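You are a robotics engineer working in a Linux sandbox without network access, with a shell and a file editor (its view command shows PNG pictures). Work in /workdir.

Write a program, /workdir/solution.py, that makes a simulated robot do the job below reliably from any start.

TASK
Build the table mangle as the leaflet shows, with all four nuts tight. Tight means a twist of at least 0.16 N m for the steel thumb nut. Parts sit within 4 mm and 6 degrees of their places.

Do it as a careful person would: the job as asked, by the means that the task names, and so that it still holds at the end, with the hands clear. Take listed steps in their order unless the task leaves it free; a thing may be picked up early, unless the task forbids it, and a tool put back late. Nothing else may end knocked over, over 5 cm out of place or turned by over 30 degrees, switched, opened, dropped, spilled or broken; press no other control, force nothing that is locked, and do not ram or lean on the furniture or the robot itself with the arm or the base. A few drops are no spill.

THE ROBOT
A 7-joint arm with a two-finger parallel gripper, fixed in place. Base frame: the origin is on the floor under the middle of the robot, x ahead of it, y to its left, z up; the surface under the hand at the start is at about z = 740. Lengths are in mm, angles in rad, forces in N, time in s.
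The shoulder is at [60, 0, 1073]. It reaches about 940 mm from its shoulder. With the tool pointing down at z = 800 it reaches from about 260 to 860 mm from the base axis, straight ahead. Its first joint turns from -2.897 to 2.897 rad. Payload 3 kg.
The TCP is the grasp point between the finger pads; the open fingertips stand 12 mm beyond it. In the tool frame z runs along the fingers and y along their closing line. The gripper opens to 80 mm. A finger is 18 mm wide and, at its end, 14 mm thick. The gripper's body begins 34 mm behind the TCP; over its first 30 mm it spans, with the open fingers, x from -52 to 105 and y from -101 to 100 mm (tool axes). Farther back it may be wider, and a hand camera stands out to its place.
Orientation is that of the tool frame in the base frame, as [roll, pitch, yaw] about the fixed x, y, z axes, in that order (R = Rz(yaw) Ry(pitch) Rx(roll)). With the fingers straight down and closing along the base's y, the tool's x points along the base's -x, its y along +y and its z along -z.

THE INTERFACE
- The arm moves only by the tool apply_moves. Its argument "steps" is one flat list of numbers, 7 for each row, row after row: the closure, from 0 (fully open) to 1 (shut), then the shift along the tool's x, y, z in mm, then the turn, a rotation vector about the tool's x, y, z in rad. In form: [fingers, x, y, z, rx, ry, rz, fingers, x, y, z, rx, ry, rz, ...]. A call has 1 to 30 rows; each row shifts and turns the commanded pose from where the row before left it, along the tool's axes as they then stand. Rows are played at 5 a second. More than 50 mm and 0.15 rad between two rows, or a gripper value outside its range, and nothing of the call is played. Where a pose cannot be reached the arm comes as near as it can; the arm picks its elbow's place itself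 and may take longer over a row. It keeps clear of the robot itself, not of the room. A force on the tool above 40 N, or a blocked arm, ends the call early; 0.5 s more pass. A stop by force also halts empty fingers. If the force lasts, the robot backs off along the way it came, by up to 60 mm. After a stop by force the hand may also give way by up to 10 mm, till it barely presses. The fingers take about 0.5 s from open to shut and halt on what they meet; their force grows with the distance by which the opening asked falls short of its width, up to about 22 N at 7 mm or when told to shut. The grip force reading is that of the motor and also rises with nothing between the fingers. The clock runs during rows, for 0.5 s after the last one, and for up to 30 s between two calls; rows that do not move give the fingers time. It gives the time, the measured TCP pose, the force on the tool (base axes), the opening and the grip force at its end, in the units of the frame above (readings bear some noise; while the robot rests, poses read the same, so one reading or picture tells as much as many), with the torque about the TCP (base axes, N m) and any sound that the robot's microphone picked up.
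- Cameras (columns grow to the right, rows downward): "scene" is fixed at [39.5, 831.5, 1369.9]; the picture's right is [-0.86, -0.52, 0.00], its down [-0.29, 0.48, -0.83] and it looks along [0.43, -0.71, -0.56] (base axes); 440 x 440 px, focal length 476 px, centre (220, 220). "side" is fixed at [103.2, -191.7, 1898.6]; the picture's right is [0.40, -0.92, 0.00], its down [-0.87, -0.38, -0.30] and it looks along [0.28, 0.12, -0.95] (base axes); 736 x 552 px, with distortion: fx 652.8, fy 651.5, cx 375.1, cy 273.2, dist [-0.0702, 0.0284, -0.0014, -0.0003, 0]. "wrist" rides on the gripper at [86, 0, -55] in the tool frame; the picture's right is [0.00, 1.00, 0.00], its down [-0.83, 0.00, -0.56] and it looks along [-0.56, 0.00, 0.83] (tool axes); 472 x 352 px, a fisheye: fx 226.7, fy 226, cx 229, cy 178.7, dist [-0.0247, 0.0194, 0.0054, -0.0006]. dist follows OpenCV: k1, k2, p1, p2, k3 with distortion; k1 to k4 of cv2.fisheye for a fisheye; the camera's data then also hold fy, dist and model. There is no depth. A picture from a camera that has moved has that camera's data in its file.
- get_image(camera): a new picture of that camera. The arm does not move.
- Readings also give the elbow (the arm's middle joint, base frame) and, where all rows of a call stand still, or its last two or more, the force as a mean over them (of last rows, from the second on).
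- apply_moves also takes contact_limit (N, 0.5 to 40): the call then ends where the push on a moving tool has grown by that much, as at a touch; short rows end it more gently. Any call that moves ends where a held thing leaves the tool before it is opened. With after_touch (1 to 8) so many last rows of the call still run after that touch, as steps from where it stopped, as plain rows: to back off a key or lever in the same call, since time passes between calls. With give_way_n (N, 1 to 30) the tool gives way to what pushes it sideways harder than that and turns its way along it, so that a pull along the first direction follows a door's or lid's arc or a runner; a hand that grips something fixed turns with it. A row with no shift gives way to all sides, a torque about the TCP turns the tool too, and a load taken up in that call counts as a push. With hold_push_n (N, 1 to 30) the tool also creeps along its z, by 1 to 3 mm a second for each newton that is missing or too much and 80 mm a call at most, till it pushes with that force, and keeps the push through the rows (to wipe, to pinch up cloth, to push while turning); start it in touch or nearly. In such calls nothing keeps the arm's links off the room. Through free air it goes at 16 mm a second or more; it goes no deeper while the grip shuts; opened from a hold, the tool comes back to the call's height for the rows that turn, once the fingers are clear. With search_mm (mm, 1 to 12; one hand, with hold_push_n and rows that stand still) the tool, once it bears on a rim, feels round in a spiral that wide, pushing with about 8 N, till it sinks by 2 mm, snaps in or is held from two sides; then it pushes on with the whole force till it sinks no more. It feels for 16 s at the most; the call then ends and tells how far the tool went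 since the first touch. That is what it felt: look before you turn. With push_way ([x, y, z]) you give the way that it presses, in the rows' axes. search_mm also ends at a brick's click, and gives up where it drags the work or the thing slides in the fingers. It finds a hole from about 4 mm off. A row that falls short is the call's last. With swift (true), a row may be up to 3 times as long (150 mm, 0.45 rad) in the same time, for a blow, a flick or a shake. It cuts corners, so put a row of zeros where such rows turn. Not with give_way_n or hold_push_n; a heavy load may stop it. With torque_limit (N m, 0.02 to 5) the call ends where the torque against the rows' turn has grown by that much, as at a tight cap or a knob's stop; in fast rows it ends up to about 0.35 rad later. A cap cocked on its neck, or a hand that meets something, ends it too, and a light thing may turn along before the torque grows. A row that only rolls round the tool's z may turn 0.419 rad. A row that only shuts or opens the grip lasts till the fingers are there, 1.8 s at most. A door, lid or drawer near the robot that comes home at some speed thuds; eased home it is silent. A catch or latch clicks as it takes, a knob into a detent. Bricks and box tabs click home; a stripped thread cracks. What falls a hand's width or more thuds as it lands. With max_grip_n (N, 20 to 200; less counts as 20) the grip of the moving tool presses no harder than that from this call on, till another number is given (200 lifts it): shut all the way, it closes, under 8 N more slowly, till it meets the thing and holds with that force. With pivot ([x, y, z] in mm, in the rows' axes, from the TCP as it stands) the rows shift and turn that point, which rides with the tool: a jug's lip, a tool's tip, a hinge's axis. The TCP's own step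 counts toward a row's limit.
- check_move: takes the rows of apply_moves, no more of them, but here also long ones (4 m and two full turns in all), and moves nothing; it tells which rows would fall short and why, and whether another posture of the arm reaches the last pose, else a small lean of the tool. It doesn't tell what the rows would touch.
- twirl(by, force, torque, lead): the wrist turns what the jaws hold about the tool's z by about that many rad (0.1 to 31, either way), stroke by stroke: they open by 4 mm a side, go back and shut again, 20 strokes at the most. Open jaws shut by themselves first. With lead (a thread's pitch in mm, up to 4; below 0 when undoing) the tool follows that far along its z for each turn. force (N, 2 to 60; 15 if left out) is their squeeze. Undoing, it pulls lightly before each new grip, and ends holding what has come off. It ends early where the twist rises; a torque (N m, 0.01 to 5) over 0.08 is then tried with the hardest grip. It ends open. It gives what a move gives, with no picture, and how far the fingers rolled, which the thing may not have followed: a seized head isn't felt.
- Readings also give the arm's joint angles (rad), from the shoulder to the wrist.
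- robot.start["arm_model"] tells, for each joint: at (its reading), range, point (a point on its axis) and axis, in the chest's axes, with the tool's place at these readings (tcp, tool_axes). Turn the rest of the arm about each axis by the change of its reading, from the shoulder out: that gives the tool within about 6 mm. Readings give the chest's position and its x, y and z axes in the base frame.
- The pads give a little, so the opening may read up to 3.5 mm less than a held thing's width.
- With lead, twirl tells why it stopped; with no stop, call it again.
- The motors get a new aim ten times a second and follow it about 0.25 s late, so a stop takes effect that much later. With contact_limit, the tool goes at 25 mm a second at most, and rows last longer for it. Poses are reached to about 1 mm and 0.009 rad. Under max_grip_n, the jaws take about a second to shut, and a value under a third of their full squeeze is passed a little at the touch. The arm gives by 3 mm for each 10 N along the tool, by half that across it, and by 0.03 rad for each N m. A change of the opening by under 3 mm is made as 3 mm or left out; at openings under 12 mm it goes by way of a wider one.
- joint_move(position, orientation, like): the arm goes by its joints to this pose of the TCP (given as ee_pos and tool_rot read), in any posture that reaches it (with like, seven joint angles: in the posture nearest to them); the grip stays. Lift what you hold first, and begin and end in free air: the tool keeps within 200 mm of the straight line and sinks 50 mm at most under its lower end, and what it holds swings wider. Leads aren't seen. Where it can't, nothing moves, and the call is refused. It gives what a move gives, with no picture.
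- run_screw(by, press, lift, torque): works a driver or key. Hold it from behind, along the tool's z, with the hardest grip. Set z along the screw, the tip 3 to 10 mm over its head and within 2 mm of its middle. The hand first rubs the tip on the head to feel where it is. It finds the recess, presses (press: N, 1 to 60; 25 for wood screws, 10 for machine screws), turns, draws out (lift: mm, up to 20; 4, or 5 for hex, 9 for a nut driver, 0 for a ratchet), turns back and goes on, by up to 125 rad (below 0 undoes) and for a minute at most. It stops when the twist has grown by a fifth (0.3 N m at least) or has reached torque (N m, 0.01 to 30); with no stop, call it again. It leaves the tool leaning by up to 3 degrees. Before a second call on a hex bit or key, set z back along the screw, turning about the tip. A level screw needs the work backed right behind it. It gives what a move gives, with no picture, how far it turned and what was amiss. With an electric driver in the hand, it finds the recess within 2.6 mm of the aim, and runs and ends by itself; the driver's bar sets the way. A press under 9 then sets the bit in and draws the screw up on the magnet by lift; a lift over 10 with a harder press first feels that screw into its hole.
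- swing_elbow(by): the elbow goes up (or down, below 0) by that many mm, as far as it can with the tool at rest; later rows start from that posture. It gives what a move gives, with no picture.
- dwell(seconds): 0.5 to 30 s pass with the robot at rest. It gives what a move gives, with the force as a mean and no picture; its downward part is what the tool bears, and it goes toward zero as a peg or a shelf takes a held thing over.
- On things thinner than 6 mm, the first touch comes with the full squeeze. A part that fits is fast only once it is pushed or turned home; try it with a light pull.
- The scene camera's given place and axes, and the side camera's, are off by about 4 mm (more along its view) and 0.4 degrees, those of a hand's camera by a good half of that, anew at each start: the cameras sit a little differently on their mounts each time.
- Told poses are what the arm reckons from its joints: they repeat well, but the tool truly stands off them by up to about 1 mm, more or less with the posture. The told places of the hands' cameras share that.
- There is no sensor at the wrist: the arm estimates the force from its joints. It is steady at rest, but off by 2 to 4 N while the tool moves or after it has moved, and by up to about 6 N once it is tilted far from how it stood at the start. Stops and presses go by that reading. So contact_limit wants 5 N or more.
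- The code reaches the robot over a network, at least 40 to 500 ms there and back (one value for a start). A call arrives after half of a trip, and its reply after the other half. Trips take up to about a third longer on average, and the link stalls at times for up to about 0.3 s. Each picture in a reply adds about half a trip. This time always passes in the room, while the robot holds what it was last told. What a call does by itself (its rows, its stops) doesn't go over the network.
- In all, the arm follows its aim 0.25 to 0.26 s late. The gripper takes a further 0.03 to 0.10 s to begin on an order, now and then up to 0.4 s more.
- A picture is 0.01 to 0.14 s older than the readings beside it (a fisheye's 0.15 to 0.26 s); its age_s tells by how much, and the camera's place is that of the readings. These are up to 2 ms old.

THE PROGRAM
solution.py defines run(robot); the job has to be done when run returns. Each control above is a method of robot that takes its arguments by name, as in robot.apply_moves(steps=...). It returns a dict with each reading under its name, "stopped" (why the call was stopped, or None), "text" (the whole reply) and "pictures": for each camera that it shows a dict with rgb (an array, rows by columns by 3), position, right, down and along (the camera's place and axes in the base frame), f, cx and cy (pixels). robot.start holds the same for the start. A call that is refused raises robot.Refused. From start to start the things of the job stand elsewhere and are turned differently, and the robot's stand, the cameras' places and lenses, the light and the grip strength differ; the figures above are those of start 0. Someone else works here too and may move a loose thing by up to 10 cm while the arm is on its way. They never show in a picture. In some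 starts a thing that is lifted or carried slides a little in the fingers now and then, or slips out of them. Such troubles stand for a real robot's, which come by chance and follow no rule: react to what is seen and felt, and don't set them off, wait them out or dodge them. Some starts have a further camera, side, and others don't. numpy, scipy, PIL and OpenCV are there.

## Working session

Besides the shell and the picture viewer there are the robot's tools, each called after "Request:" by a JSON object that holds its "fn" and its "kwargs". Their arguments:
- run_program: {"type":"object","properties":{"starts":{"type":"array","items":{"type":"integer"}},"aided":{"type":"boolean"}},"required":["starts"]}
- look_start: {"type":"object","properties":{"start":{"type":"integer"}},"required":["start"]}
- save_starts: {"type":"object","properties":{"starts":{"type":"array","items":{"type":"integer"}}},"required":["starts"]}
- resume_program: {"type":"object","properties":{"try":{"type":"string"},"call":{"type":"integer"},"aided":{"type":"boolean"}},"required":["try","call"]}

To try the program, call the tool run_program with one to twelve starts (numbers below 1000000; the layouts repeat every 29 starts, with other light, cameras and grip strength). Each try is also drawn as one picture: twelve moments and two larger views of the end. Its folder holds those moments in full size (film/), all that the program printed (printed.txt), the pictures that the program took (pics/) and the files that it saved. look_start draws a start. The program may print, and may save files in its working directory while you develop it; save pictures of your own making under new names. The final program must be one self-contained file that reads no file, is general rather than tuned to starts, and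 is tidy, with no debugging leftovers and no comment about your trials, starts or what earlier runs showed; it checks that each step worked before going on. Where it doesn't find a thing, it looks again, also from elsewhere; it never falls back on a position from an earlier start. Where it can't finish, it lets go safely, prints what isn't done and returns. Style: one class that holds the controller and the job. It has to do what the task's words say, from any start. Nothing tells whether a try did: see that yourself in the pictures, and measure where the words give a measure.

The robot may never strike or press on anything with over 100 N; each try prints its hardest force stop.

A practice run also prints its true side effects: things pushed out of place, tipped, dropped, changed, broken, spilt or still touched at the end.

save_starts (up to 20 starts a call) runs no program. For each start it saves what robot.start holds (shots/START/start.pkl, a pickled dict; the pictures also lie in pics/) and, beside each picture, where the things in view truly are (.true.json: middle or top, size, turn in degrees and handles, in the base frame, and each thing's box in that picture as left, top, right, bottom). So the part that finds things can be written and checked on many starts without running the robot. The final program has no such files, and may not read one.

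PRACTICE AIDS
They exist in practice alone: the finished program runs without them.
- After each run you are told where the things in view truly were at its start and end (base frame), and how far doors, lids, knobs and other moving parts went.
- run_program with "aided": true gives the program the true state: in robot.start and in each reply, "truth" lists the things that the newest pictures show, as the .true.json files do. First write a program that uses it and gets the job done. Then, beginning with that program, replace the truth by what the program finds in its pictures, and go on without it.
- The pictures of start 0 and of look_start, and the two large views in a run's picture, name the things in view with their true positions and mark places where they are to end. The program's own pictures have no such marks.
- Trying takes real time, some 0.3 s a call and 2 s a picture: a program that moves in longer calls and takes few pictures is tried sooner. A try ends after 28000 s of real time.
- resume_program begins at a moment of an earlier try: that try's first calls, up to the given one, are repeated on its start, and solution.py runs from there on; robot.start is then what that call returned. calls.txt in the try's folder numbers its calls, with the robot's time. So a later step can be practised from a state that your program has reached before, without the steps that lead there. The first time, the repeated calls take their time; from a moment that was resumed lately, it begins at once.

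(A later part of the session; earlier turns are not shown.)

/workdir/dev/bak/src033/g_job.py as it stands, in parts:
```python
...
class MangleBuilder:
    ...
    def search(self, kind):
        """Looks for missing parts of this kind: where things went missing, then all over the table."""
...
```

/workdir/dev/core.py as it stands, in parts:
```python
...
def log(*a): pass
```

```bash
cd /workdir; grep -v "^ *[0-9]* *play" runs/047_start495/log.txt | cut -c1-200 | head -150
```

```text
[2] play 9 {} None [ 573.6   42.7 1040.4] [ 0.  -0.3  0.4] 80.0 [0.9, 0.4, -0.4]
[3] base namespace(pose=array([[  1. ,   0. ,   0. , 593.4],
       [ -0. ,   1. ,   0. ,  47.6],
       [  0. ,   0. ,   1. , 740. ],
       [  0. ,   0. ,   0. ,   1. ]]), score=np.float64(0.6717420653414691), count=np.float64(241.14282469487986), mount=None)
[5] play 5 {} None [583.1  47.6 945.1] [-0.3  0.   0.1] 80.0 [0.0, 1.4, 0.7]
[8] play 7 {} None [583.2  48.  945.1] [-0.2  0.4  0.1] 80.0 [-0.6, -0.2, -0.3]
[11] play 5 {} None [583.5  47.4 944.7] [ 0.  -0.2 -0.3] 80.0 [-1.6, 1.2, -0.3]
[14] play 8 {} None [584.2  47.3 945.1] [ 0.7 -0.4  0.1] 80.0 [0.1, 1.0, -0.1]
[17] play 12 {} None [583.3  47.7 945.4] [-0.2  0.1  0.4] 80.0 [0.2, 0.8, -0.9]
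[20] play 12 {} None [583.7  46.9 945.3] [ 0.3 -0.7  0.3] 80.0 [-0.7, 1.5, 0.3]
[23] play 9 {} None [583.6  47.6 945.1] [ 0.1 -0.   0.1] 80.0 [-0.6, 0.6, -0.2]
[26] play 9 {} None [583.4  47.4 945.2] [-0.1 -0.2  0.2] 80.0 [0.2, -0.1, 0.5]
[29] play 9 {} None [583.6  47.6 945.2] [ 0.2 -0.1  0.2] 80.0 [-0.7, 0.5, -0.4]
[30] calibrated 9 0.7414959178659518 [594.7  50.  740.1] -0.18341160780393412 [ 2.  -0.8 -0.3] [-0.3  0.   0.1]
[30] leaflet (np.float64(0.8212858915844493), array([245.7,  39.8,  -0.1]))
[32] play 18 {} None [467.2 222.6 981.7] [-0.   0.1 -0. ] 80.0 [1.2, 1.4, 0.5]
[35] play 11 {} None [460.4 530.2 981.7] [-0.9 -0.2 -0.1] 80.0 [0.7, 0.0, 0.5]
[38] play 8 {} None [656.6 485.6 980.2] [0.2 0.1 0.2] 80.0 [0.2, -0.2, 0.9]
[41] play 10 {} None [708.8 218.  982.6] [-0.1  0.3  0.8] 80.0 [-0.2, 1.3, 0.6]
[44] play 11 {} None [ 709.7 -114.2  981.8] [0.8 0.5 0. ] 80.0 [-0.1, 0.1, 0.2]
[47] play 10 {} None [ 651.5 -389.3  980.1] [ 0.4 -0.1  0.1] 80.0 [0.4, 1.2, 0.4]
[50] play 8 {} None [ 460.4 -427.5  982.3] [0.1 0.3 0.5] 80.0 [-0.7, 1.2, -0.2]
[53] play 11 {} None [ 468.4 -116.3  980.9] [ 0.1  0.1 -0.8] 80.0 [-0.8, 0.0, -0.3]
[54] found crank roller 1.21 False [ 584.8 -226.5  783.7] [ 0. -0.  1.]
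[54] found plain roller 1.19 False [ 584.4 -336.5  783.4] [-0.  0.  1.]
[54] found feed board 1.36 False [406.  -33.9 747.1] [0. 0. 1.]
[54] found drip pan 1.08 False [435.4 186.9 749.1] [0. 0. 1.]
[54] found pressure pad 1.33 False [591.7 306.9 747.3] [0. 0. 1.]
[54] found pressure pad 1.32 False [781.2 416.4 747.2] [0. 0. 1.]
[54] found brass bridge 1.34 False [467.9 503.5 745.4] [0. 0. 1.]
[54] found brass bridge 1.32 False [461.4 581.5 745.3] [0. 0. 1.]
[54] found red buffer 1.23 False [569.7 468.3 748.9] [0. 0. 1.]
[54] found red buffer 1.24 False [516.9 255.7 748.8] [0. 0. 1.]
[54] found red buffer 1.19 False [398.8 560.2 748.9] [0. 0. 1.]
[54] found red buffer 1.19 False [381.6 306.7 748.9] [0. 0. 1.]
[54] found cream bearing 1.18 False [751.8  72.3 760.5] [0. 0. 1.]
[54] found cream bearing 1.18 False [503.4 385.4 760.5] [0. 0. 1.]
[54] found black bearing 1.23 False [715.7 324.2 752.1] [ 0. -0.  1.]
[54] found black bearing 1.27 False [397.2 428.5 752.6] [ 0. -0.  1.]
[54] found thumb nut 1.23 False [ 712.4 -101.4  747.9] [0. 0. 1.]
[54] found thumb nut 1.23 False [ 542.8 -142.8  747.6] [0. 0. 1.]
[54] found thumb nut 1.12 False [ 403.1 -298.4  747.9] [0. 0. 1.]
[54] found thumb nut 0.96 False [ 473.2 -345.   747.9] [0. 0. 1.]
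[54] STEP 0 black bearing clock 75.6
[54] CLEAR pressure pad 22 False
[54] TAKE pressure pad [185.4 367.    7.2] w 76.0 80 lean 15 cost 8.6
[56] play 20 {} None [772.7 403.  814.3] [-0.7  0.1  0.2] 80.0 [-1.3, -0.7, -1.9]
[58] hover 1.18 0.86 [0.4 1.2 0. ]
[59] play 4 {} None [776.2 408.6 792.6] [-0.4 -0.5 -0.2] 80.0 [-0.5, 0.8, -0.5]
[60] play 10 {'contact_limit': 12} None [780.6 416.4 760.7] [-0.3 -0.  -0.3] 80.0 [-0.2, -0.1, -0.8]
[61] play 5 {'contact_limit': 10} None [781.4 417.8 755.4] [-0.2  0.2 -0.7] 80.0 [-0.4, 0.5, -0.3]
[62] play 3 {'max_grip_n': 200} None [781.4 417.8 755.4] [-0.2  0.2 -0.7] 75.8 [-0.4, 0.3, -0.5]
[63] play 5 {} None [777.6 410.3 785.3] [-0.1 -0.6  0.2] 75.8 [0.3, 0.0, -1.3]
[65] play 4 {} None [745.5 389.5 779.8] [-0.3 -0.1 -0.6] 75.8 [-0.4, -0.4, -1.1]
[66] LAY pressure pad [150.  340.    7.2] [0. 0. 1.]
[67] play 3 {} None [745.6 390.  767. ] [-0.2  0.4 -0.4] 75.8 [-0.6, 1.0, -0.3]
[68] play 9 {'contact_limit': 10} None [745.6 389.8 755.9] [-0.2  0.2  0.5] 75.8 [0.3, 0.7, -0.7]
[69] play 3 {} None [745.7 389.8 756. ] [-0.1  0.2  0.6] 80.0 [-0.6, -0.6, -1.2]
[70] play 7 {} None [737.8 376.3 813.3] [-0.2  0.1 -0.1] 80.0 [-0.2, 1.0, 0.3]
[70] CLEAR thumb nut 73 True
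[70] CLEAR thumb nut 0 False
[70] TAKE thumb nut [ -51.3 -193.     7.5] w 25.7 40 lean 0 cost 1.9
[71] play 3 {} None [737.8 376.3 813.3] [-0.2  0.1 -0.1] 40.0 [-0.2, 0.9, 0.0]
[73] play 25 {} None [ 542.3 -143.4  813.5] [-0.4 -0.5 -0.5] 40.0 [0.3, 0.5, -0.9]
[75] hover 0.94 0.68 [ 0.5 -0.6 -0. ]
[76] play 4 {} None [ 543.  -142.9  792.2] [-0.2  0.6  0.2] 40.0 [0.9, -0.2, -0.8]
[77] play 10 {'contact_limit': 12} None [ 542.8 -143.   758.6] [-0.4  0.5 -0.4] 40.0 [1.4, 0.6, 0.1]
[78] play 5 {'contact_limit': 10} None [ 543.4 -142.9  754. ] [ 0.2  0.6 -0. ] 40.0 [0.6, 0.3, 0.6]
[79] play 3 {'max_grip_n': 200} None [ 543.3 -142.9  753.9] [ 0.1  0.6 -0.1] 23.7 [0.6, 0.4, 0.7]
[80] play 5 {} None [ 543.4 -143.2  783.7] [ 0.2  0.3 -0.3] 23.7 [-0.7, 0.8, -1.8]
[82] play 6 {} None [ 463.4 -148.3  779.4] [-0.3  0.9  0.1] 23.7 [0.5, -0.6, -0.5]
[83] LAY thumb nut [-130.  -200.     7.9] [0. 0. 1.]
[84] play 3 {} None [ 463.5 -149.4  766.7] [-0.2 -0.2  0.4] 23.7 [-0.2, 0.8, -0.5]
[85] play 10 {'contact_limit': 10} None [ 464.  -149.4  754.4] [ 0.3 -0.2  0.1] 23.7 [-1.4, 0.4, -0.3]
[86] play 3 {} None [ 463.2 -149.3  753.7] [-0.5 -0.1 -0.6] 39.7 [-0.3, 0.8, -0.8]
[87] play 7 {} None [ 462.8 -148.9  813.9] [-0.8  0.2 -0.4] 39.7 [0.2, 2.0, -0.7]
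[87] TAKE black bearing [-198.7  377.9   12.5] w 24.0 38 lean 0 cost 0.1
[88] play 3 {} None [ 462.9 -149.   813.8] [-0.7  0.1 -0.5] 39.7 [0.3, 1.7, -0.9]
[90] play 20 {} None [396.1 428.  819.2] [-1.  -0.5  0.5] 39.7 [0.0, 1.2, -0.4]
[92] hover 1.22 0.89 [ 0.3 -0.  -0. ]
[93] play 4 {} None [397.1 428.3 796.2] [-0.4 -0.2 -0.4] 39.7 [0.0, 0.4, 0.3]
[94] play 10 {'contact_limit': 12} None [397.  427.9 764. ] [-0.5 -0.6  0.4] 39.7 [0.9, 0.4, -0.7]
[95] play 5 {'contact_limit': 10} None [397.2 428.3 759.7] [-0.3 -0.2  1.1] 39.7 [-0.4, 0.6, -0.5]
[96] play 3 {'max_grip_n': 200} None [397.2 428.2 759.7] [-0.3 -0.3  1.1] 23.8 [-0.4, 0.9, -0.6]
[97] play 5 {} None [397.2 428.7 789.2] [-0.3  0.2  0.6] 23.8 [0.3, 0.6, -1.0]
[99] play 19 {} None [594.3 159.4 942.4] [-0.4 -0.6  0.2] 23.8 [0.0, 0.8, 0.0]
[100]   hold 0.86 n85 [-0.4  0.2 -0.7] [-0.  -0.2  0.1]
[100]   slid 0.86 n85 [-0.4  0.2 -0.7] [-0.  -0.2  0.1]
[100]   base 0.72 n244 [-0.3  0.1 -0.2]
[101] play 3 {} None [594.1 160.1 926.5] [0.1 0.1 0.2] 23.8 [0.5, 1.4, 0.0]
[102] play 11 {'contact_limit': 8} None [594.3 160.  917.9] [0.3 0.  0.6] 23.8 [0.0, 0.4, 0.1]
[102]   let go at 22.697111005726697
[103] play 30 {'contact_limit': 12} None [594.4 160.2 842.5] [ 0.4  0.2 -0.7] 23.8 [5.2, 0.0, -0.4]
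[104] play 10 {'contact_limit': 12} None [594.7 160.4 821. ] [ 0.7  0.4 -0. ] 23.8 [6.4, 0.1, 1.5]
[105] play 3 {} None [594.6 160.6 821.3] [0.6 0.6 0.3] 30.8 [0.9, 0.2, -0.9]
[106] play 18 {} None [593.3 159.9 935.9] [-0.7 -0.1 -0.1] 30.8 [0.7, 0.9, 0.4]
[107] play 3 {} None [593.3 159.9 935.9] [-0.7 -0.1 -0.1] 80.0 [0.6, 1.1, 0.4]
[109] play 5 {} None [539.5  94.3 974.6] [-0.3  0.1 -0.5] 80.0 [-0.1, 0.9, -1.1]
[110]   seat 0.73 first 0.73 rest 0.39 n104 [ 0.2 -0.2  0.4] 1.0 deg match 0.7
[110] STEP 1 black bearing clock 206.0
[110] TAKE black bearing [120.2 274.6  12.1] w 24.0 38 lean 0 cost 0.5
[111] play 3 {} None [539.3  94.3 974.4] [-0.   0.1 -0.3] 38.2 [-0.2, 0.7, -1.0]
[113] play 12 {} None [715.6 324.3 817.9] [-0.1  0.1 -0.2] 38.2 [0.3, -0.2, 0.0]
[115] hover 1.15 0.88 [0.4 0.1 0.3]
[116] play 4 {} None [716.  324.  796.6] [-0.1 -0.4  0.2] 38.2 [0.1, 1.0, -0.6]
[117] play 10 {'contact_limit': 12} None [715.6 324.1 763.3] [-0.5 -0.3 -0.1] 38.2 [0.7, 0.4, -0.6]
[118] play 5 {'contact_limit': 10} None [716.  324.1 758.7] [-0.1 -0.3  0.3] 38.2 [0.7, 0.9, 0.2]
[119] play 3 {'max_grip_n': 200} None [716.  324.1 758.7] [-0.1 -0.3  0.3] 23.8 [0.5, 0.8, 0.0]
[120] play 5 {} None [715.6 324.1 788.9] [-0.5 -0.3  0.5] 23.8 [0.9, 1.1, -0.8]
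[122] play 23 {} stopped in row 18: the held thing left the tool; the commanded pose is now the measured one [647.4 -31.6 951.6] [53.1 28.3 10.2] 0.0 [0.7, 0.8, -0.7] heard: thud
[122] setback in install
[123] play 3 {} None [647.4 -31.2 961.7] [0.  0.4 0.1] 0.0 [0.4, 0.6, -1.2]
[124] play 3 {} None [647.5 -31.1 961.6] [0.1 0.5 0. ] 79.9 [0.5, 0.6, -1.1]
[126] play 5 {} None [539.6   7.  975.4] [0.1 0.8 0.4] 79.9 [0.4, 1.0, 1.3]
[127]   seat 0.46 first 0.46 rest 0.38 n105 [ 0.2 -0.8  1. ] 0.2 deg match -0.6
[127] STEP 2 drip pan clock 232.8
[127] TAKE drip pan [-159.7  136.4    9. ] w 60.0 74 lean 0 cost 0.4
[128] play 3 {} None [539.9   6.5 975. ] [0.1 0.3 0.1] 73.9 [0.3, 1.1, 1.0]
[130] play 16 {} None [434.7 186.6 817.3] [-0.7 -0.3 -1.2] 73.9 [0.7, 0.3, 0.0]
[132] hover 1.07 0.71 [0.3 0.2 0.1]
[133] play 4 {} None [435.9 186.6 795.9] [ 0.3 -0.5 -0.8] 73.9 [0.8, 1.0, -0.5]
[134] play 2 {} None [435.6 186.7 796.9] [-0.  -0.4  0.2] 73.9 [1.0, 0.2, -0.2]
[135] play 10 {'contact_limit': 12} None [435.7 186.9 763.6] [ 0.1 -0.2 -0.1] 73.9 [-0.1, -0.1, -0.2]
[136] play 5 {'contact_limit': 10} None [436.2 186.8 758.9] [ 0.6 -0.3  0.2] 73.9 [0.9, -0.3, -0.2]
[137] play 3 {'max_grip_n': 200} None [435.8 186.7 758.8] [ 0.2 -0.4  0.1] 59.7 [-0.3, 0.2, 0.7]
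[138] play 5 {} None [435.3 186.9 788.5] [-0.3 -0.2 -0.2] 59.7 [0.3, 1.9, -2.1]
[140] play 16 {} None [595.   49.3 941.5] [ 0.3 -0.3 -0.2] 59.7 [0.0, -0.5, -1.6]
[141]   hold 0.70 n114 [ 0.2  0.2 -0.3] [-0.  -0.2 -0. ]
[141]   slid 0.75 n112 [ 0.  -0.  -1.8] [-0.  -1.4  0.1]
[141]   base 0.86 n16 [-0.2  0.2  0. ]
[142] play 2 {} None [594.6  50.7 941.9] [-0.1  0.7  0.5] 59.7 [-0.3, -0.1, -0.8]
[143] play 2 {} None [594.9  49.9 941.4] [ 0.2 -0.1  0. ] 59.7 [-0.3, 1.5, -1.1]
[144] play 30 {'contact_limit': 12} None [594.3  49.2 854.5] [-0.4 -0.8  1.2] 59.7 [0.4, -0.1, -0.1]
[145] play 18 {'contact_limit': 12} None [594.2  49.5 805. ] [-0.5 -0.5  1.6] 59.7 [0.7, 0.3, -1.3]
[146]   hold 0.69 n115 [ 0.1 -0.1 -0.6] [0.  0.2 0. ]
[146]   slid 0.69 n115 [ 0.1 -0.1 -0.6] [-0.   0.1  0. ]
[146]   base 0.70 n51 [-0.  -0.4 -0.1]
[147] play 2 {} None [594.5  48.7 801.6] [-0.3 -0.8  1.9] 59.7 [1.5, 0.3, -0.9]
[148] play 2 {} None [594.3  48.8 800.1] [-0.5 -0.7  0.4] 59.7 [0.3, 1.1, -1.0]
[149] play 2 {} None [595.   49.5 799.8] [0.2 0.  0.1] 59.7 [1.0, 1.1, -1.2]
[150] play 22 {'contact_limit': 10} None [595.2  49.4 770.6] [ 0.4 -0.1  1.9] 59.7 [-1.2, 0.3, 5.8]
[151]   hold 0.69 n115 [ 0.1 -0.1 -0. ] [0. 0. 0.]
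[151]   slid 0.74 n112 [-0.1 -0.1 -1. ] [-0.  -1.2  0.1]
[151]   laid pan [ 0.2 -0.2  0.9] 1.8902739423253934 [1.4 0. ]
[152] play 3 {} None [595.1  49.3 770.6] [ 0.4 -0.1  1.8] 66.7 [0.5, 0.3, 0.6]
[153] play 17 {} None [594.9  49.  879.4] [ 0.2 -0.4  0.6] 66.7 [0.6, -0.2, -0.4]
[154] play 3 {} None [594.9  49.  879.4] [ 0.2 -0.4  0.6] 79.7 [0.6, -0.1, -0.4]
[156] play 15 {} None [540.5  49.6 975.8] [ 0.8 -0.5  0.7] 79.7 [0.4, 0.1, -0.5]
[157]   seat 0.76 first 0.76 rest 0.70 n77 [ 0.2 -0.7  0.3] 0.2 deg match 0.5
```

```bash
cd /workdir; cat dev/lg.sh dev/over.sh; grep -n "heard" runs/047_start495/log.txt | cut -c1-250 | head -20; grep -c . runs/047_start495/log.txt
```

```text
#!/bin/bash
# lg.sh run from to [all]: log lines between two call numbers
awk -v a=${2:-0} -v b=${3:-99999} '{n=substr($1,2)+0} ($1~/^\[/&&n>=a&&n<=b)||$1~/^(Gave|Not|Trace|File|[A-Za-z]*Error)/' runs/$1/log.txt | { if [ -z "$4" ]; then grep -v "play [0-9]* {[^}]*} None [^h]*$"; else cat; fi; } | sed -e "s/stopped in row/row/; s/the force on the tool changed by as much as was asked; the commanded pose now lies on the row's line, as far along as the tool got/TOUCH/; s/; the commanded pose is now the measured one//; s/(the readings are from after the stop)//; s/{'contact_limit': \([0-9]*\)}/L\1/; s/  */ /g; s/\[ /[/g" | cut -c1-170
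#!/bin/bash
for r in runs/$1*; do echo "$r: $(awk '/STEP 19/{f=1} f&&/twirl/{s=$0; sub(/.*rolled: /,"",s); sub(/'"'"'.*/,"",s); printf "%.1f%s ", s, ($0~/torque asked/?"T":"-")}' $r/log.txt)| $(grep -o "'[^']*\(heard\|sound\)[^']*\|\(heard\|sound\).*" $r/log.txt | sort | uniq -c | tr '\n' ' ')"; awk '/STEP/{k=$3" "$4" "$5} /SETBACK/{print "     ",$1,k,substr($0,index($0,"SETBACK")+8,60)}' $r/log.txt | uniq -f1 -c; done
111:[122] play 23 {} stopped in row 18: the held thing left the tool; the commanded pose is now the measured one [647.4 -31.6 951.6] [53.1 28.3 10.2] 0.0 [0.7, 0.8, -0.7] heard: thud
480
```

```bash
cd /workdir; cat > dev/t80.py <<'E'
import glob,re,collections,numpy as np
rows=collections.defaultdict(list)
for f in sorted(glob.glob('runs/0[3-4]*_start*/log.txt')):
    kind=None; slip=False
    for l in open(f):
        m=re.search(r'STEP (\d+) ([a-z ]+) clock',l)
        if m: kind=m.group(2); slip=False
        if 'setback in install' in l or 'SETBACK' in l: slip=True
        m=re.search(r'\[(\d+)\] +seat ([\d.-]+) first ([\d.-]+) rest ([\d.-]+) n(\d+) \[(.*)\] ([\d.]+) deg match ([\d.-]+)',l)
        if m:
            off=np.array(m.group(6).split(),float)
            s=float(m.group(2)); at=s>0.45 and np.linalg.norm(off)<3 and float(m.group(7))<4
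            rows[kind].append((s,float(m.group(8)),int(m.group(5)),at,slip,f.split('/')[1],int(m.group(1)),np.linalg.norm(off)))
for k,r in rows.items():
    a=np.array([x[:3] for x in r if x[3]])
    print(k,len(r),len(a),'score pct',np.percentile(a[:,0],[0,1,5,50]).round(2),'match pct',np.percentile(a[:,1],[0,1,5,50]).round(2), 'n', np.percentile(a[:,2],[0,5,50]))
    for x in r:
        if x[3] and (x[0]<0.52 or x[1]<-0.1): print('    ',x)
E
python dev/t80.py | cut -c1-170 | head -120
```

```text
black bearing 98 98 score pct [0.46 0.51 0.58 0.69] match pct [-0.6   0.56  0.7   0.8 ] n [100. 101. 104.]
     (0.51, 0.9, 102, True, False, '033_start438', 79, np.float64(1.7233687939614086))
     (0.46, -0.6, 105, True, True, '047_start495', 127, np.float64(1.2961481396815722))
drip pan 53 50 score pct [0.61 0.61 0.62 0.72] match pct [-0.3  -0.15  0.    0.5 ] n [76. 77. 77.]
     (0.69, -0.3, 77, True, False, '031_start425', 178, np.float64(0.7071067811865476))
crank roller 52 49 score pct [0.71 0.71 0.72 0.77] match pct [0.7 0.7 0.7 0.7] n [238. 239. 240.]
cream bearing 96 93 score pct [0.71 0.73 0.74 0.81] match pct [0.1  0.28 0.3  0.4 ] n [104.  104.6 106. ]
plain roller 49 45 score pct [0.61 0.63 0.69 0.77] match pct [0.5  0.5  0.54 0.7 ] n [186. 187. 188.]
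pressure pad 105 90 score pct [0.71 0.73 0.75 0.83] match pct [0.6  0.69 0.7  0.75] n [69. 73. 75.]
red buffer 184 180 score pct [0.56 0.59 0.63 0.7 ] match pct [0.3  0.58 0.6  0.8 ] n [43. 43. 44.]
brass bridge 90 90 score pct [0.69 0.7  0.72 0.8 ] match pct [0.4 0.4 0.5 0.7] n [67. 72. 75.]
thumb nut 195 183 score pct [0.51 0.54 0.59 0.7 ] match pct [-0.4  -0.22 -0.09  0.3 ] n [43.  47.1 56. ]
     (0.7, -0.2, 59, True, False, '031_start419', 561, np.float64(1.2409673645990855))
     (0.7, -0.2, 57, True, False, '031_start428', 579, np.float64(1.319090595827292))
     (0.66, -0.3, 56, True, False, '033_start435', 656, np.float64(1.624807680927192))
     (0.71, -0.2, 57, True, False, '033_start438', 550, np.float64(1.1789826122551597))
     (0.68, -0.2, 57, True, False, '033_start452', 650, np.float64(1.8110770276274835))
     (0.7, -0.4, 58, True, False, '033_start460', 579, np.float64(1.4352700094407322))
     (0.72, -0.2, 58, True, False, '033_start463', 914, np.float64(1.4866068747318506))
     (0.71, -0.2, 59, True, False, '039_start468', 612, np.float64(1.02469507659596))
     (0.51, 0.3, 52, True, True, '044_start477', 321, np.float64(2.8635642126552705))
feed board 44 44 score pct [0.78 0.79 0.8  0.86] match pct [0.7  0.74 0.8  0.8 ] n [207. 207. 207.]
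```

```bash
cd /workdir; dev/lg.sh 047_start487 54 110 | head -80; dev/over.sh 047 | head -30
```

```text
[54] found crank roller 1.23 False [684.7 -325.8 784.6] [0. 0. 1.]
[54] found plain roller 1.25 False [684.9 -435.8 784.3] [-0. -0. 1.]
[54] found feed board 1.37 False [529.6 -148.7 747.2] [0. 0. 1.]
[54] found drip pan 1.18 False [535.1 68.1 749.1] [0. 0. 1.]
[54] found pressure pad 1.40 False [837.6 227. 747.1] [0. 0. 1.]
[54] found pressure pad 1.38 False [746.2 346.8 747.5] [0. 0. 1.]
[54] found brass bridge 1.37 False [633.2 425.7 745.6] [0. 0. 1.]
[54] found brass bridge 1.36 False [586.7 226.2 745.2] [0. 0. 1.]
[54] found red buffer 1.30 False [608.6 165.4 748.7] [0. 0. 1.]
[54] found red buffer 1.29 False [631.2 300.1 748.8] [0. 0. 1.]
[54] found red buffer 1.24 False [467.2 375.7 748.8] [0. 0. 1.]
[54] found red buffer 1.24 False [602. -1.7 748.9] [0. 0. 1.]
[54] found cream bearing 1.23 False [710.3 174.4 760.5] [0. 0. 1.]
[54] found cream bearing 1.27 False [529.3 320.1 760.3] [0. 0. 1.]
[54] found black bearing 1.22 False [772.5 99.1 753. ] [0. -0. 1.]
[54] found black bearing 1.25 False [835.2 -31.2 752.9] [0. -0. 1.]
[54] found thumb nut 1.25 False [664.7 -242.3 748. ] [0. 0. 1.]
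[54] found thumb nut 1.28 False [674.8 -547.2 748. ] [0. 0. 1.]
[54] found thumb nut 1.21 False [857.4 -129.7 748. ] [0. 0. 1.]
[54] found thumb nut 1.22 False [508.5 -549.9 748. ] [0. 0. 1.]
[54] STEP 0 black bearing clock 83.8
[54] CLEAR pressure pad 22 True
[54] CLEAR red buffer 0 False
[54] TAKE red buffer [-92.9 48. 8.6] w 19.6 34 lean 0 cost 3.6
[61] hover 0.97 0.79 [-0.1 0.3 0. ]
[69] LAY red buffer [-210. 0. 8.6] [0. 0. 1.]
[73] CLEAR cream bearing 22 True
[73] CLEAR black bearing 32 True
[73] CLEAR thumb nut 2 False
[73] TAKE thumb nut [-30.3 -192.7 7.8] w 25.7 40 lean 0 cost 2.3
[78] hover 0.95 0.72 [0.6 -0.3 -0.1]
[86] LAY thumb nut [-110. -180. 7.8] [0. 0. 1.]
[90] CLEAR thumb nut 55 True
[90] CLEAR thumb nut 0 False
[90] TAKE thumb nut [162.5 -80.2 7.8] w 25.7 40 lean 15 cost 7.7
[94] hover 0.92 0.62 [0.7 -1.4 -0. ]
[102] LAY thumb nut [-150. -240. 7.8] [0. 0. 1.]
[106] TAKE black bearing [140.3 18.3 12.7] w 24.0 38 lean 0 cost 0.6
runs/047_start487: 1.8T 2.2T 3.5T 1.1T | 
runs/047_start495: |       1 heard: thud 
      1       [241] 5 cream bearing the cream bearing is not on its seat
      1       [253] 5 cream bearing the cream bearing is not where it was
      8       [358] 5 cream bearing no cream bearing was found
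```

```bash
cd /workdir; head -5 runs/046_start495/calls.txt | cut -c1-300; grep -n -i "left the tool\|thud" runs/046_start495/calls.txt | cut -c1-250 | head; sed -n 54,110p runs/046_start487/calls.txt | cut -c1-200
```

```text
1 0.5 s check_move
2 3.0 s apply_moves
3 3.2 s get_image
4 4.1 s check_move
5 5.8 s apply_moves
54 88.3 s get_image
55 120.1 s apply_moves
56 121.2 s check_move
57 128.0 s apply_moves
58 128.3 s check_move
59 130.0 s apply_moves
60 130.3 s check_move
61 130.6 s get_image
62 133.2 s apply_moves
63 136.0 s apply_moves
64 137.8 s apply_moves
65 139.8 s apply_moves
66 141.7 s apply_moves
67 142.6 s check_move
68 148.0 s apply_moves
69 148.3 s check_move
70 149.7 s apply_moves
71 150.9 s apply_moves
72 153.7 s apply_moves
73 155.3 s apply_moves
74 157.5 s apply_moves
75 162.1 s apply_moves
76 162.8 s check_move
77 167.1 s apply_moves
78 167.4 s check_move
79 167.7 s get_image
80 170.5 s apply_moves
81 171.7 s apply_moves
82 174.6 s apply_moves
83 176.4 s apply_moves
84 178.0 s apply_moves
85 179.8 s apply_moves
86 181.0 s check_move
87 186.6 s apply_moves
88 186.9 s check_move
89 188.4 s apply_moves
90 189.6 s apply_moves
91 192.2 s apply_moves
92 193.9 s apply_moves
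93 196.1 s apply_moves
94 199.9 s apply_moves
95 200.6 s check_move
96 204.5 s apply_moves
97 204.8 s check_move
98 205.1 s get_image
99 207.6 s apply_moves
100 210.4 s apply_moves
101 212.3 s apply_moves
102 213.9 s apply_moves
103 215.8 s apply_moves
104 216.5 s check_move
105 220.9 s apply_moves
106 221.3 s get_image
107 223.2 s apply_moves
108 226.3 s apply_moves
109 233.1 s apply_moves
110 235.9 s apply_moves
```

```bash
cd /workdir; ls runs/046_start487/pics | head -70 | tr '\n' ' '; cat runs/046_start487/pics/003_wrist.json 2>/dev/null | head -40; cat dev/t66.py; cat dev/dbg.py; cat dev/exp.py
```

```text
000_scene.json 000_scene.png 000_side.json 000_side.png 000_wrist.json 000_wrist.png 003_wrist.json 003_wrist.png 007_wrist.json 007_wrist.png 010_wrist.json 010_wrist.png 014_wrist.json 014_wrist.png 017_wrist.json 017_wrist.png 021_wrist.json 021_wrist.png 024_wrist.json 024_wrist.png 028_wrist.json 028_wrist.png 032_wrist.json 032_wrist.png 035_wrist.json 035_wrist.png 040_wrist.json 040_wrist.png 043_wrist.json 043_wrist.png 047_wrist.json 047_wrist.png 051_wrist.json 051_wrist.png 054_wrist.json 054_wrist.png 058_wrist.json 058_wrist.png 062_wrist.json 062_wrist.png 065_wrist.json 065_wrist.png 074_wrist.json 074_wrist.png 096_wrist.json 096_wrist.png 118_wrist.json 118_wrist.png 127_wrist.json 127_wrist.png 139_wrist.json 139_wrist.png 145_wrist.json 145_wrist.png 163_wrist.json 163_wrist.png 172_wrist.json 172_wrist.png 184_wrist.json 184_wrist.png 189_wrist.json 189_wrist.png 198_wrist.json 198_wrist.png 204_wrist.json 204_wrist.png 209_wrist.json 209_wrist.png 211_wrist.json 211_wrist.png {"position": [579.9, -53.5, 1094.5], "right": [-0.034, 0.9994, -0.002], "down": [0.8256, 0.0292, 0.5636], "along": [0.5633, 0.0174, -0.8261], "f": 226.7, "cx": 229.0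, "cy": 178.7, "fy": 226.0, "dist": [-0.0247, 0.0194, 0.0054, -0.0006], "model": "fisheye", "age_s": 0.194}from dbg import *
import dbg,re
for run in sys.argv[1:]:
    run=os.path.basename(run); txt=open('/workdir/runs/%s/log.txt'%run).read()
    c0=int(re.search(r'\[(\d+)\] calibrated',txt).group(1)); c1=int(re.search(r'\[(\d+)\] found',txt).group(1)); c2=int(re.search(r'\[(\d+)\] STEP',txt).group(1))
    L=rec(run); idx=[i for i in range(c0+1,c1+1) if L[i][0]=='get_image']
    V=[at(run,c) for c in idx]; st=V[0][1]; V=[v for v,_ in V]
    j=MangleBuilder.__new__(MangleBuilder); j.fixed=st.fixed; j.loose=[]; j.held=None; j.left=list(STEPS); j.lost=[]
    out=[]; core.log=lambda *a: out.append(a) if a[0]=='found' else 0
    t0=time.time(); j.take_stock(V); ref=after(run,c2).loose
    bad=[(t.kind,t.pose[:3,3],t.pose[2,2]) for t in j.loose if not any(r.kind==t.kind and np.linalg.norm(r.pose[:3,3]-t.pose[:3,3])<5 and abs(r.pose[2,2]-t.pose[2,2])<.1 for r in ref)]
    print(run[-3:],len(j.loose),len(ref),'%.0fs'%(time.time()-t0),' '.join('%s:%s'%(k.split()[0][:4]+k.split()[1][:2],','.join(a[2] for a in out if a[1]==k)) for k in ('crank roller','cream bearing','drip pan','thumb nut','brass bridge','feed board')),bad,flush=True); dbg._REC.clear()
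import sys,pickle,glob,json,time; sys.path.insert(0,'/workdir/dev')
import os; os.system('python /workdir/dev/build.py')
from core import *
import core
from mont import mont
np.set_printoptions(suppress=True, precision=2, linewidth=180)
NOM=pose((86,0,-55),np.array([[0,1,0],[-.8266,0,-.5628],[-.5628,0,.8266]]).T)
def hand_of(tool,w): return solids_at(joined([fingers(round(w)),PALM]),tool)
def wview(pic,w=80):
    v=make_view(pic); v.tool=v.told@inv(NOM); v.hand=hand_of(v.tool,w); return v
def draw(view,items,k=3,crop=None,others=None):
    im=cv2.resize(np.clip(view.rgb,0,255).astype(np.uint8)[...,::-1],None,fx=k,fy=k,interpolation=cv2.INTER_CUBIC); allp=[]
    for shape,T in items:
        s=visible_edges(shape,T,view,others)
        if not len(s.points): continue
        off,st=nearest_edges(s,1.5); allp.append(s.pixels)
        for p,o,g in zip(s.pixels,off,st):
            cv2.circle(im,tuple(np.rint(((p+.5)*k-.5)*8).astype(int)),8,(0,255,0) if g>.3 and abs(o)<.8 else (255,0,255),-1,cv2.LINE_AA,3)
    if crop and allp:
        c=(np.concatenate(allp).min(0)+np.concatenate(allp).max(0))/2; x,y=np.clip(c-crop/2,0,np.array(view.rgb.shape[1::-1])-crop).astype(int)*k
        im=im[y:y+crop*k,x:x+crop*k]
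    return im
def tpose(t):
    n=t['name']; yaw=t['yaw']+(0 if n in('drip pan','feed board') else 90)
    T=pose(t['centre'],rot(Z*yaw*DEG))
    return T@pose((-22,0,0)) if n=='crank roller' else T
def six(T): return np.r_[T[:3,3],rotvec(T[:3,:3])/DEG]
import truth as TR
def load(run):
    "views (with truth) of a recorded run"
    log=pickle.load(open(run+'/rec.pkl','rb')); V=[]; w=80
    for name,kw,r in log:
        w=r.get('gripper_width',w)
        if name=='get_image' and kw['camera']=='wrist':
            v=wview(r['pictures']['wrist'],w); v.truth=r.get('truth'); V.append(v)
    return log,V
def true_base(s):
    o,a,R=TR.frame(s); return pose((*o,740),rot(Z*a))
def dims(make,p0,items,iters=3,prior=1.0):
    "items: list of (views, T, spread, others); joint linear solve for dims with per-item pose free"
    p=np.array(p0,float)
    for it in range(iters):
        sh=make(p); alts=[make(p+0.02*e) for e in np.eye(len(p))]; H=np.eye(len(p))/prior**2; g=(p0-p)/prior**2; sc=[]
        for item in items:
            views,T,spread,others=item
            r=fit(sh,T,views,spread,others=others); T=item[1]=r.pose; sc.append(r.score); Js=[];Ks=[];os_=[];ws=[]
            for v in views:
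                s=visible_edges(sh,T,v,others)
                if len(s.points)<5: continue
                off,st=nearest_edges(s,2.0); J=[]
                for a in alts:
                    q=visible_edges(a,T,v,others)
                    i=np.linalg.norm(s.points[:,None]-q.points,axis=2).argmin(1); d=((q.pixels[i]-s.pixels)*s.normal).sum(1)/0.02
                    J.append(np.where(np.abs(d)<8,d,0))
                K=[((project(v,moved(pose(T[:3,3]+e[:3],rot(e[3:])@T[:3,:3]),s.points))-s.pixels)*s.normal).sum(1)/0.01 for e in np.diag(spread)*0.01]
                Js.append(np.array(J).T); Ks.append(np.array(K).T); os_.append(off); ws.append(s.weight*st/(1+(off/1.0)**2)**2)
            if not Js: continue
            J,K,o,w=map(np.concatenate,(Js,Ks,os_,ws)); A=np.linalg.inv(K.T*w@K+np.eye(6)); B=J.T*w@K
            H+=J.T*w@J-B@A@B.T; g+=J.T@(w*o)-B@A@(K.T@(w*o))
        p=p+np.linalg.solve(H,g); print(p,'score %.3f'%np.mean(sc))
    return p
def calibrated():
    "all survey runs, calibrated: list of (start, views, base pose, log)"
    out=[]
    for r in sorted(glob.glob('/workdir/runs/016*'))+['/workdir/runs/015_start201']:
        s=int(r.split('start')[1]); log,V=load(r); B=true_base(s)
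        f=fit(SHAPES['base'],B,[v for v in V[:16] if np.linalg.norm(v.tool[:2,3]-B[:2,3])<140],(3,3,.5,0,0,.01),search=6,mount=np.eye(4))
        for v in V: v.pose=v.told@f.mount
        out.append((s,V,f.pose,log))
    return out
def paint(v):
    im=np.zeros(v.rgb.shape,np.uint8); im[v.open]=(255,0,255)
    for n,c in [('table',(140,120,100)),('paper',(255,255,255)),('cream',(150,220,240)),('black',(50,50,50)),('yellow',(0,160,255)),('green',(0,130,0)),('blue',(255,60,0)),('red',(0,0,255))]: im[v.colours[n]]=c
    return im
def bgr(v): return np.clip(v.rgb,0,255).astype(np.uint8)[...,::-1].copy()
_REC={}
def rec(run):
    if run not in _REC: _REC[run]=pickle.load(open('/workdir/runs/%s/rec.pkl'%run,'rb'))
    return _REC[run]
def at(run,call,colours=True):
    "the view of a recorded get_image call and the job's state then"
    name,kw,r=rec(run)[call]; assert name=='get_image',name
    st=Record(**pickle.loads(r['state'])); pic=r['pictures']['wrist']; tool=camera_pose(pic)@inv(LENS)
    v=make_view(pic,solids_at(joined([fingers(round(st.opening)),PALM]),tool)); v.tool,v.pose=tool,v.told@st.mount; v.truth=r.get('truth')
    if colours and st.base is not None: sort_colours(v,st.base)
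    return v,st
def after(run,call):
    "the state at the next picture"
    L=rec(run); return Record(**pickle.loads(next(r for n,k,r in L[call+1:] if n=='get_image')['state']))
"python dev/exp.py RUN CALL experiment.py : solution.py that goes on from the state at the first picture after CALL"
from dbg import *
import base64, zlib
run,call,path=sys.argv[1],int(sys.argv[2]),sys.argv[3]
L=rec(run); st=vars(after(run,call if len(sys.argv)<5 else int(sys.argv[4])-1))
if 'outline' not in st:
    full=max((pickle.loads(r['state']) for n,k,r in L[:120] if n=='get_image'),key=lambda s:len(s['loose']))
    st['outline']=ConvexHull(np.concatenate([moved(t.pose,SHAPES[t.kind].hull) for t in full['fixed'][:1]+full['loose']])[:,:2]).equations
st['done']=sum(t.kind not in('base','leaflet','rack') for t in st['fixed'])
st['closure']=next(k['steps'][-7] for n,k,r in L[call::-1] if n=='apply_moves')
st.setdefault('failed',[]); st['lost']=[x for x in st['lost'] if isinstance(x,tuple)]
st.pop('opening'); st.pop('left',None)
blob=base64.b64encode(zlib.compress(pickle.dumps(st))).decode()
src=open('/workdir/dev/core.py').read()+open('/workdir/dev/tail.py').read().replace('try: rec.job.run()','try: restore(rec.job); experiment(rec.job)')
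src+='''
def restore(j):
    import base64, zlib
    st=pickle.loads(zlib.decompress(base64.b64decode(%r)))
    j.left=list(STEPS[st.pop('done'):]); vars(j).update(st)
    j.read(j.robot.dwell(seconds=0.5)); j.aim=j.tool; j.look()
def truth(j,name):
    r=j.robot.get_image(camera='wrist')
    return [(moved(inv(j.base),t['centre']).round(1),t.get('tilt'),round(t['yaw']-heading(j.base)/DEG,1)) for t in r.get('truth',[]) if t['name']==name]
def go_on(j,n=99):
    for seat in list(j.left)[:n]:
        log('STEP', len(STEPS) - len(j.left), seat.kind, 'clock', j.reply['clock']); j.persist(j.build,seat)
    log('Done')
'''%blob+open(path).read()
open('/workdir/solution.py','w').write(src)
```

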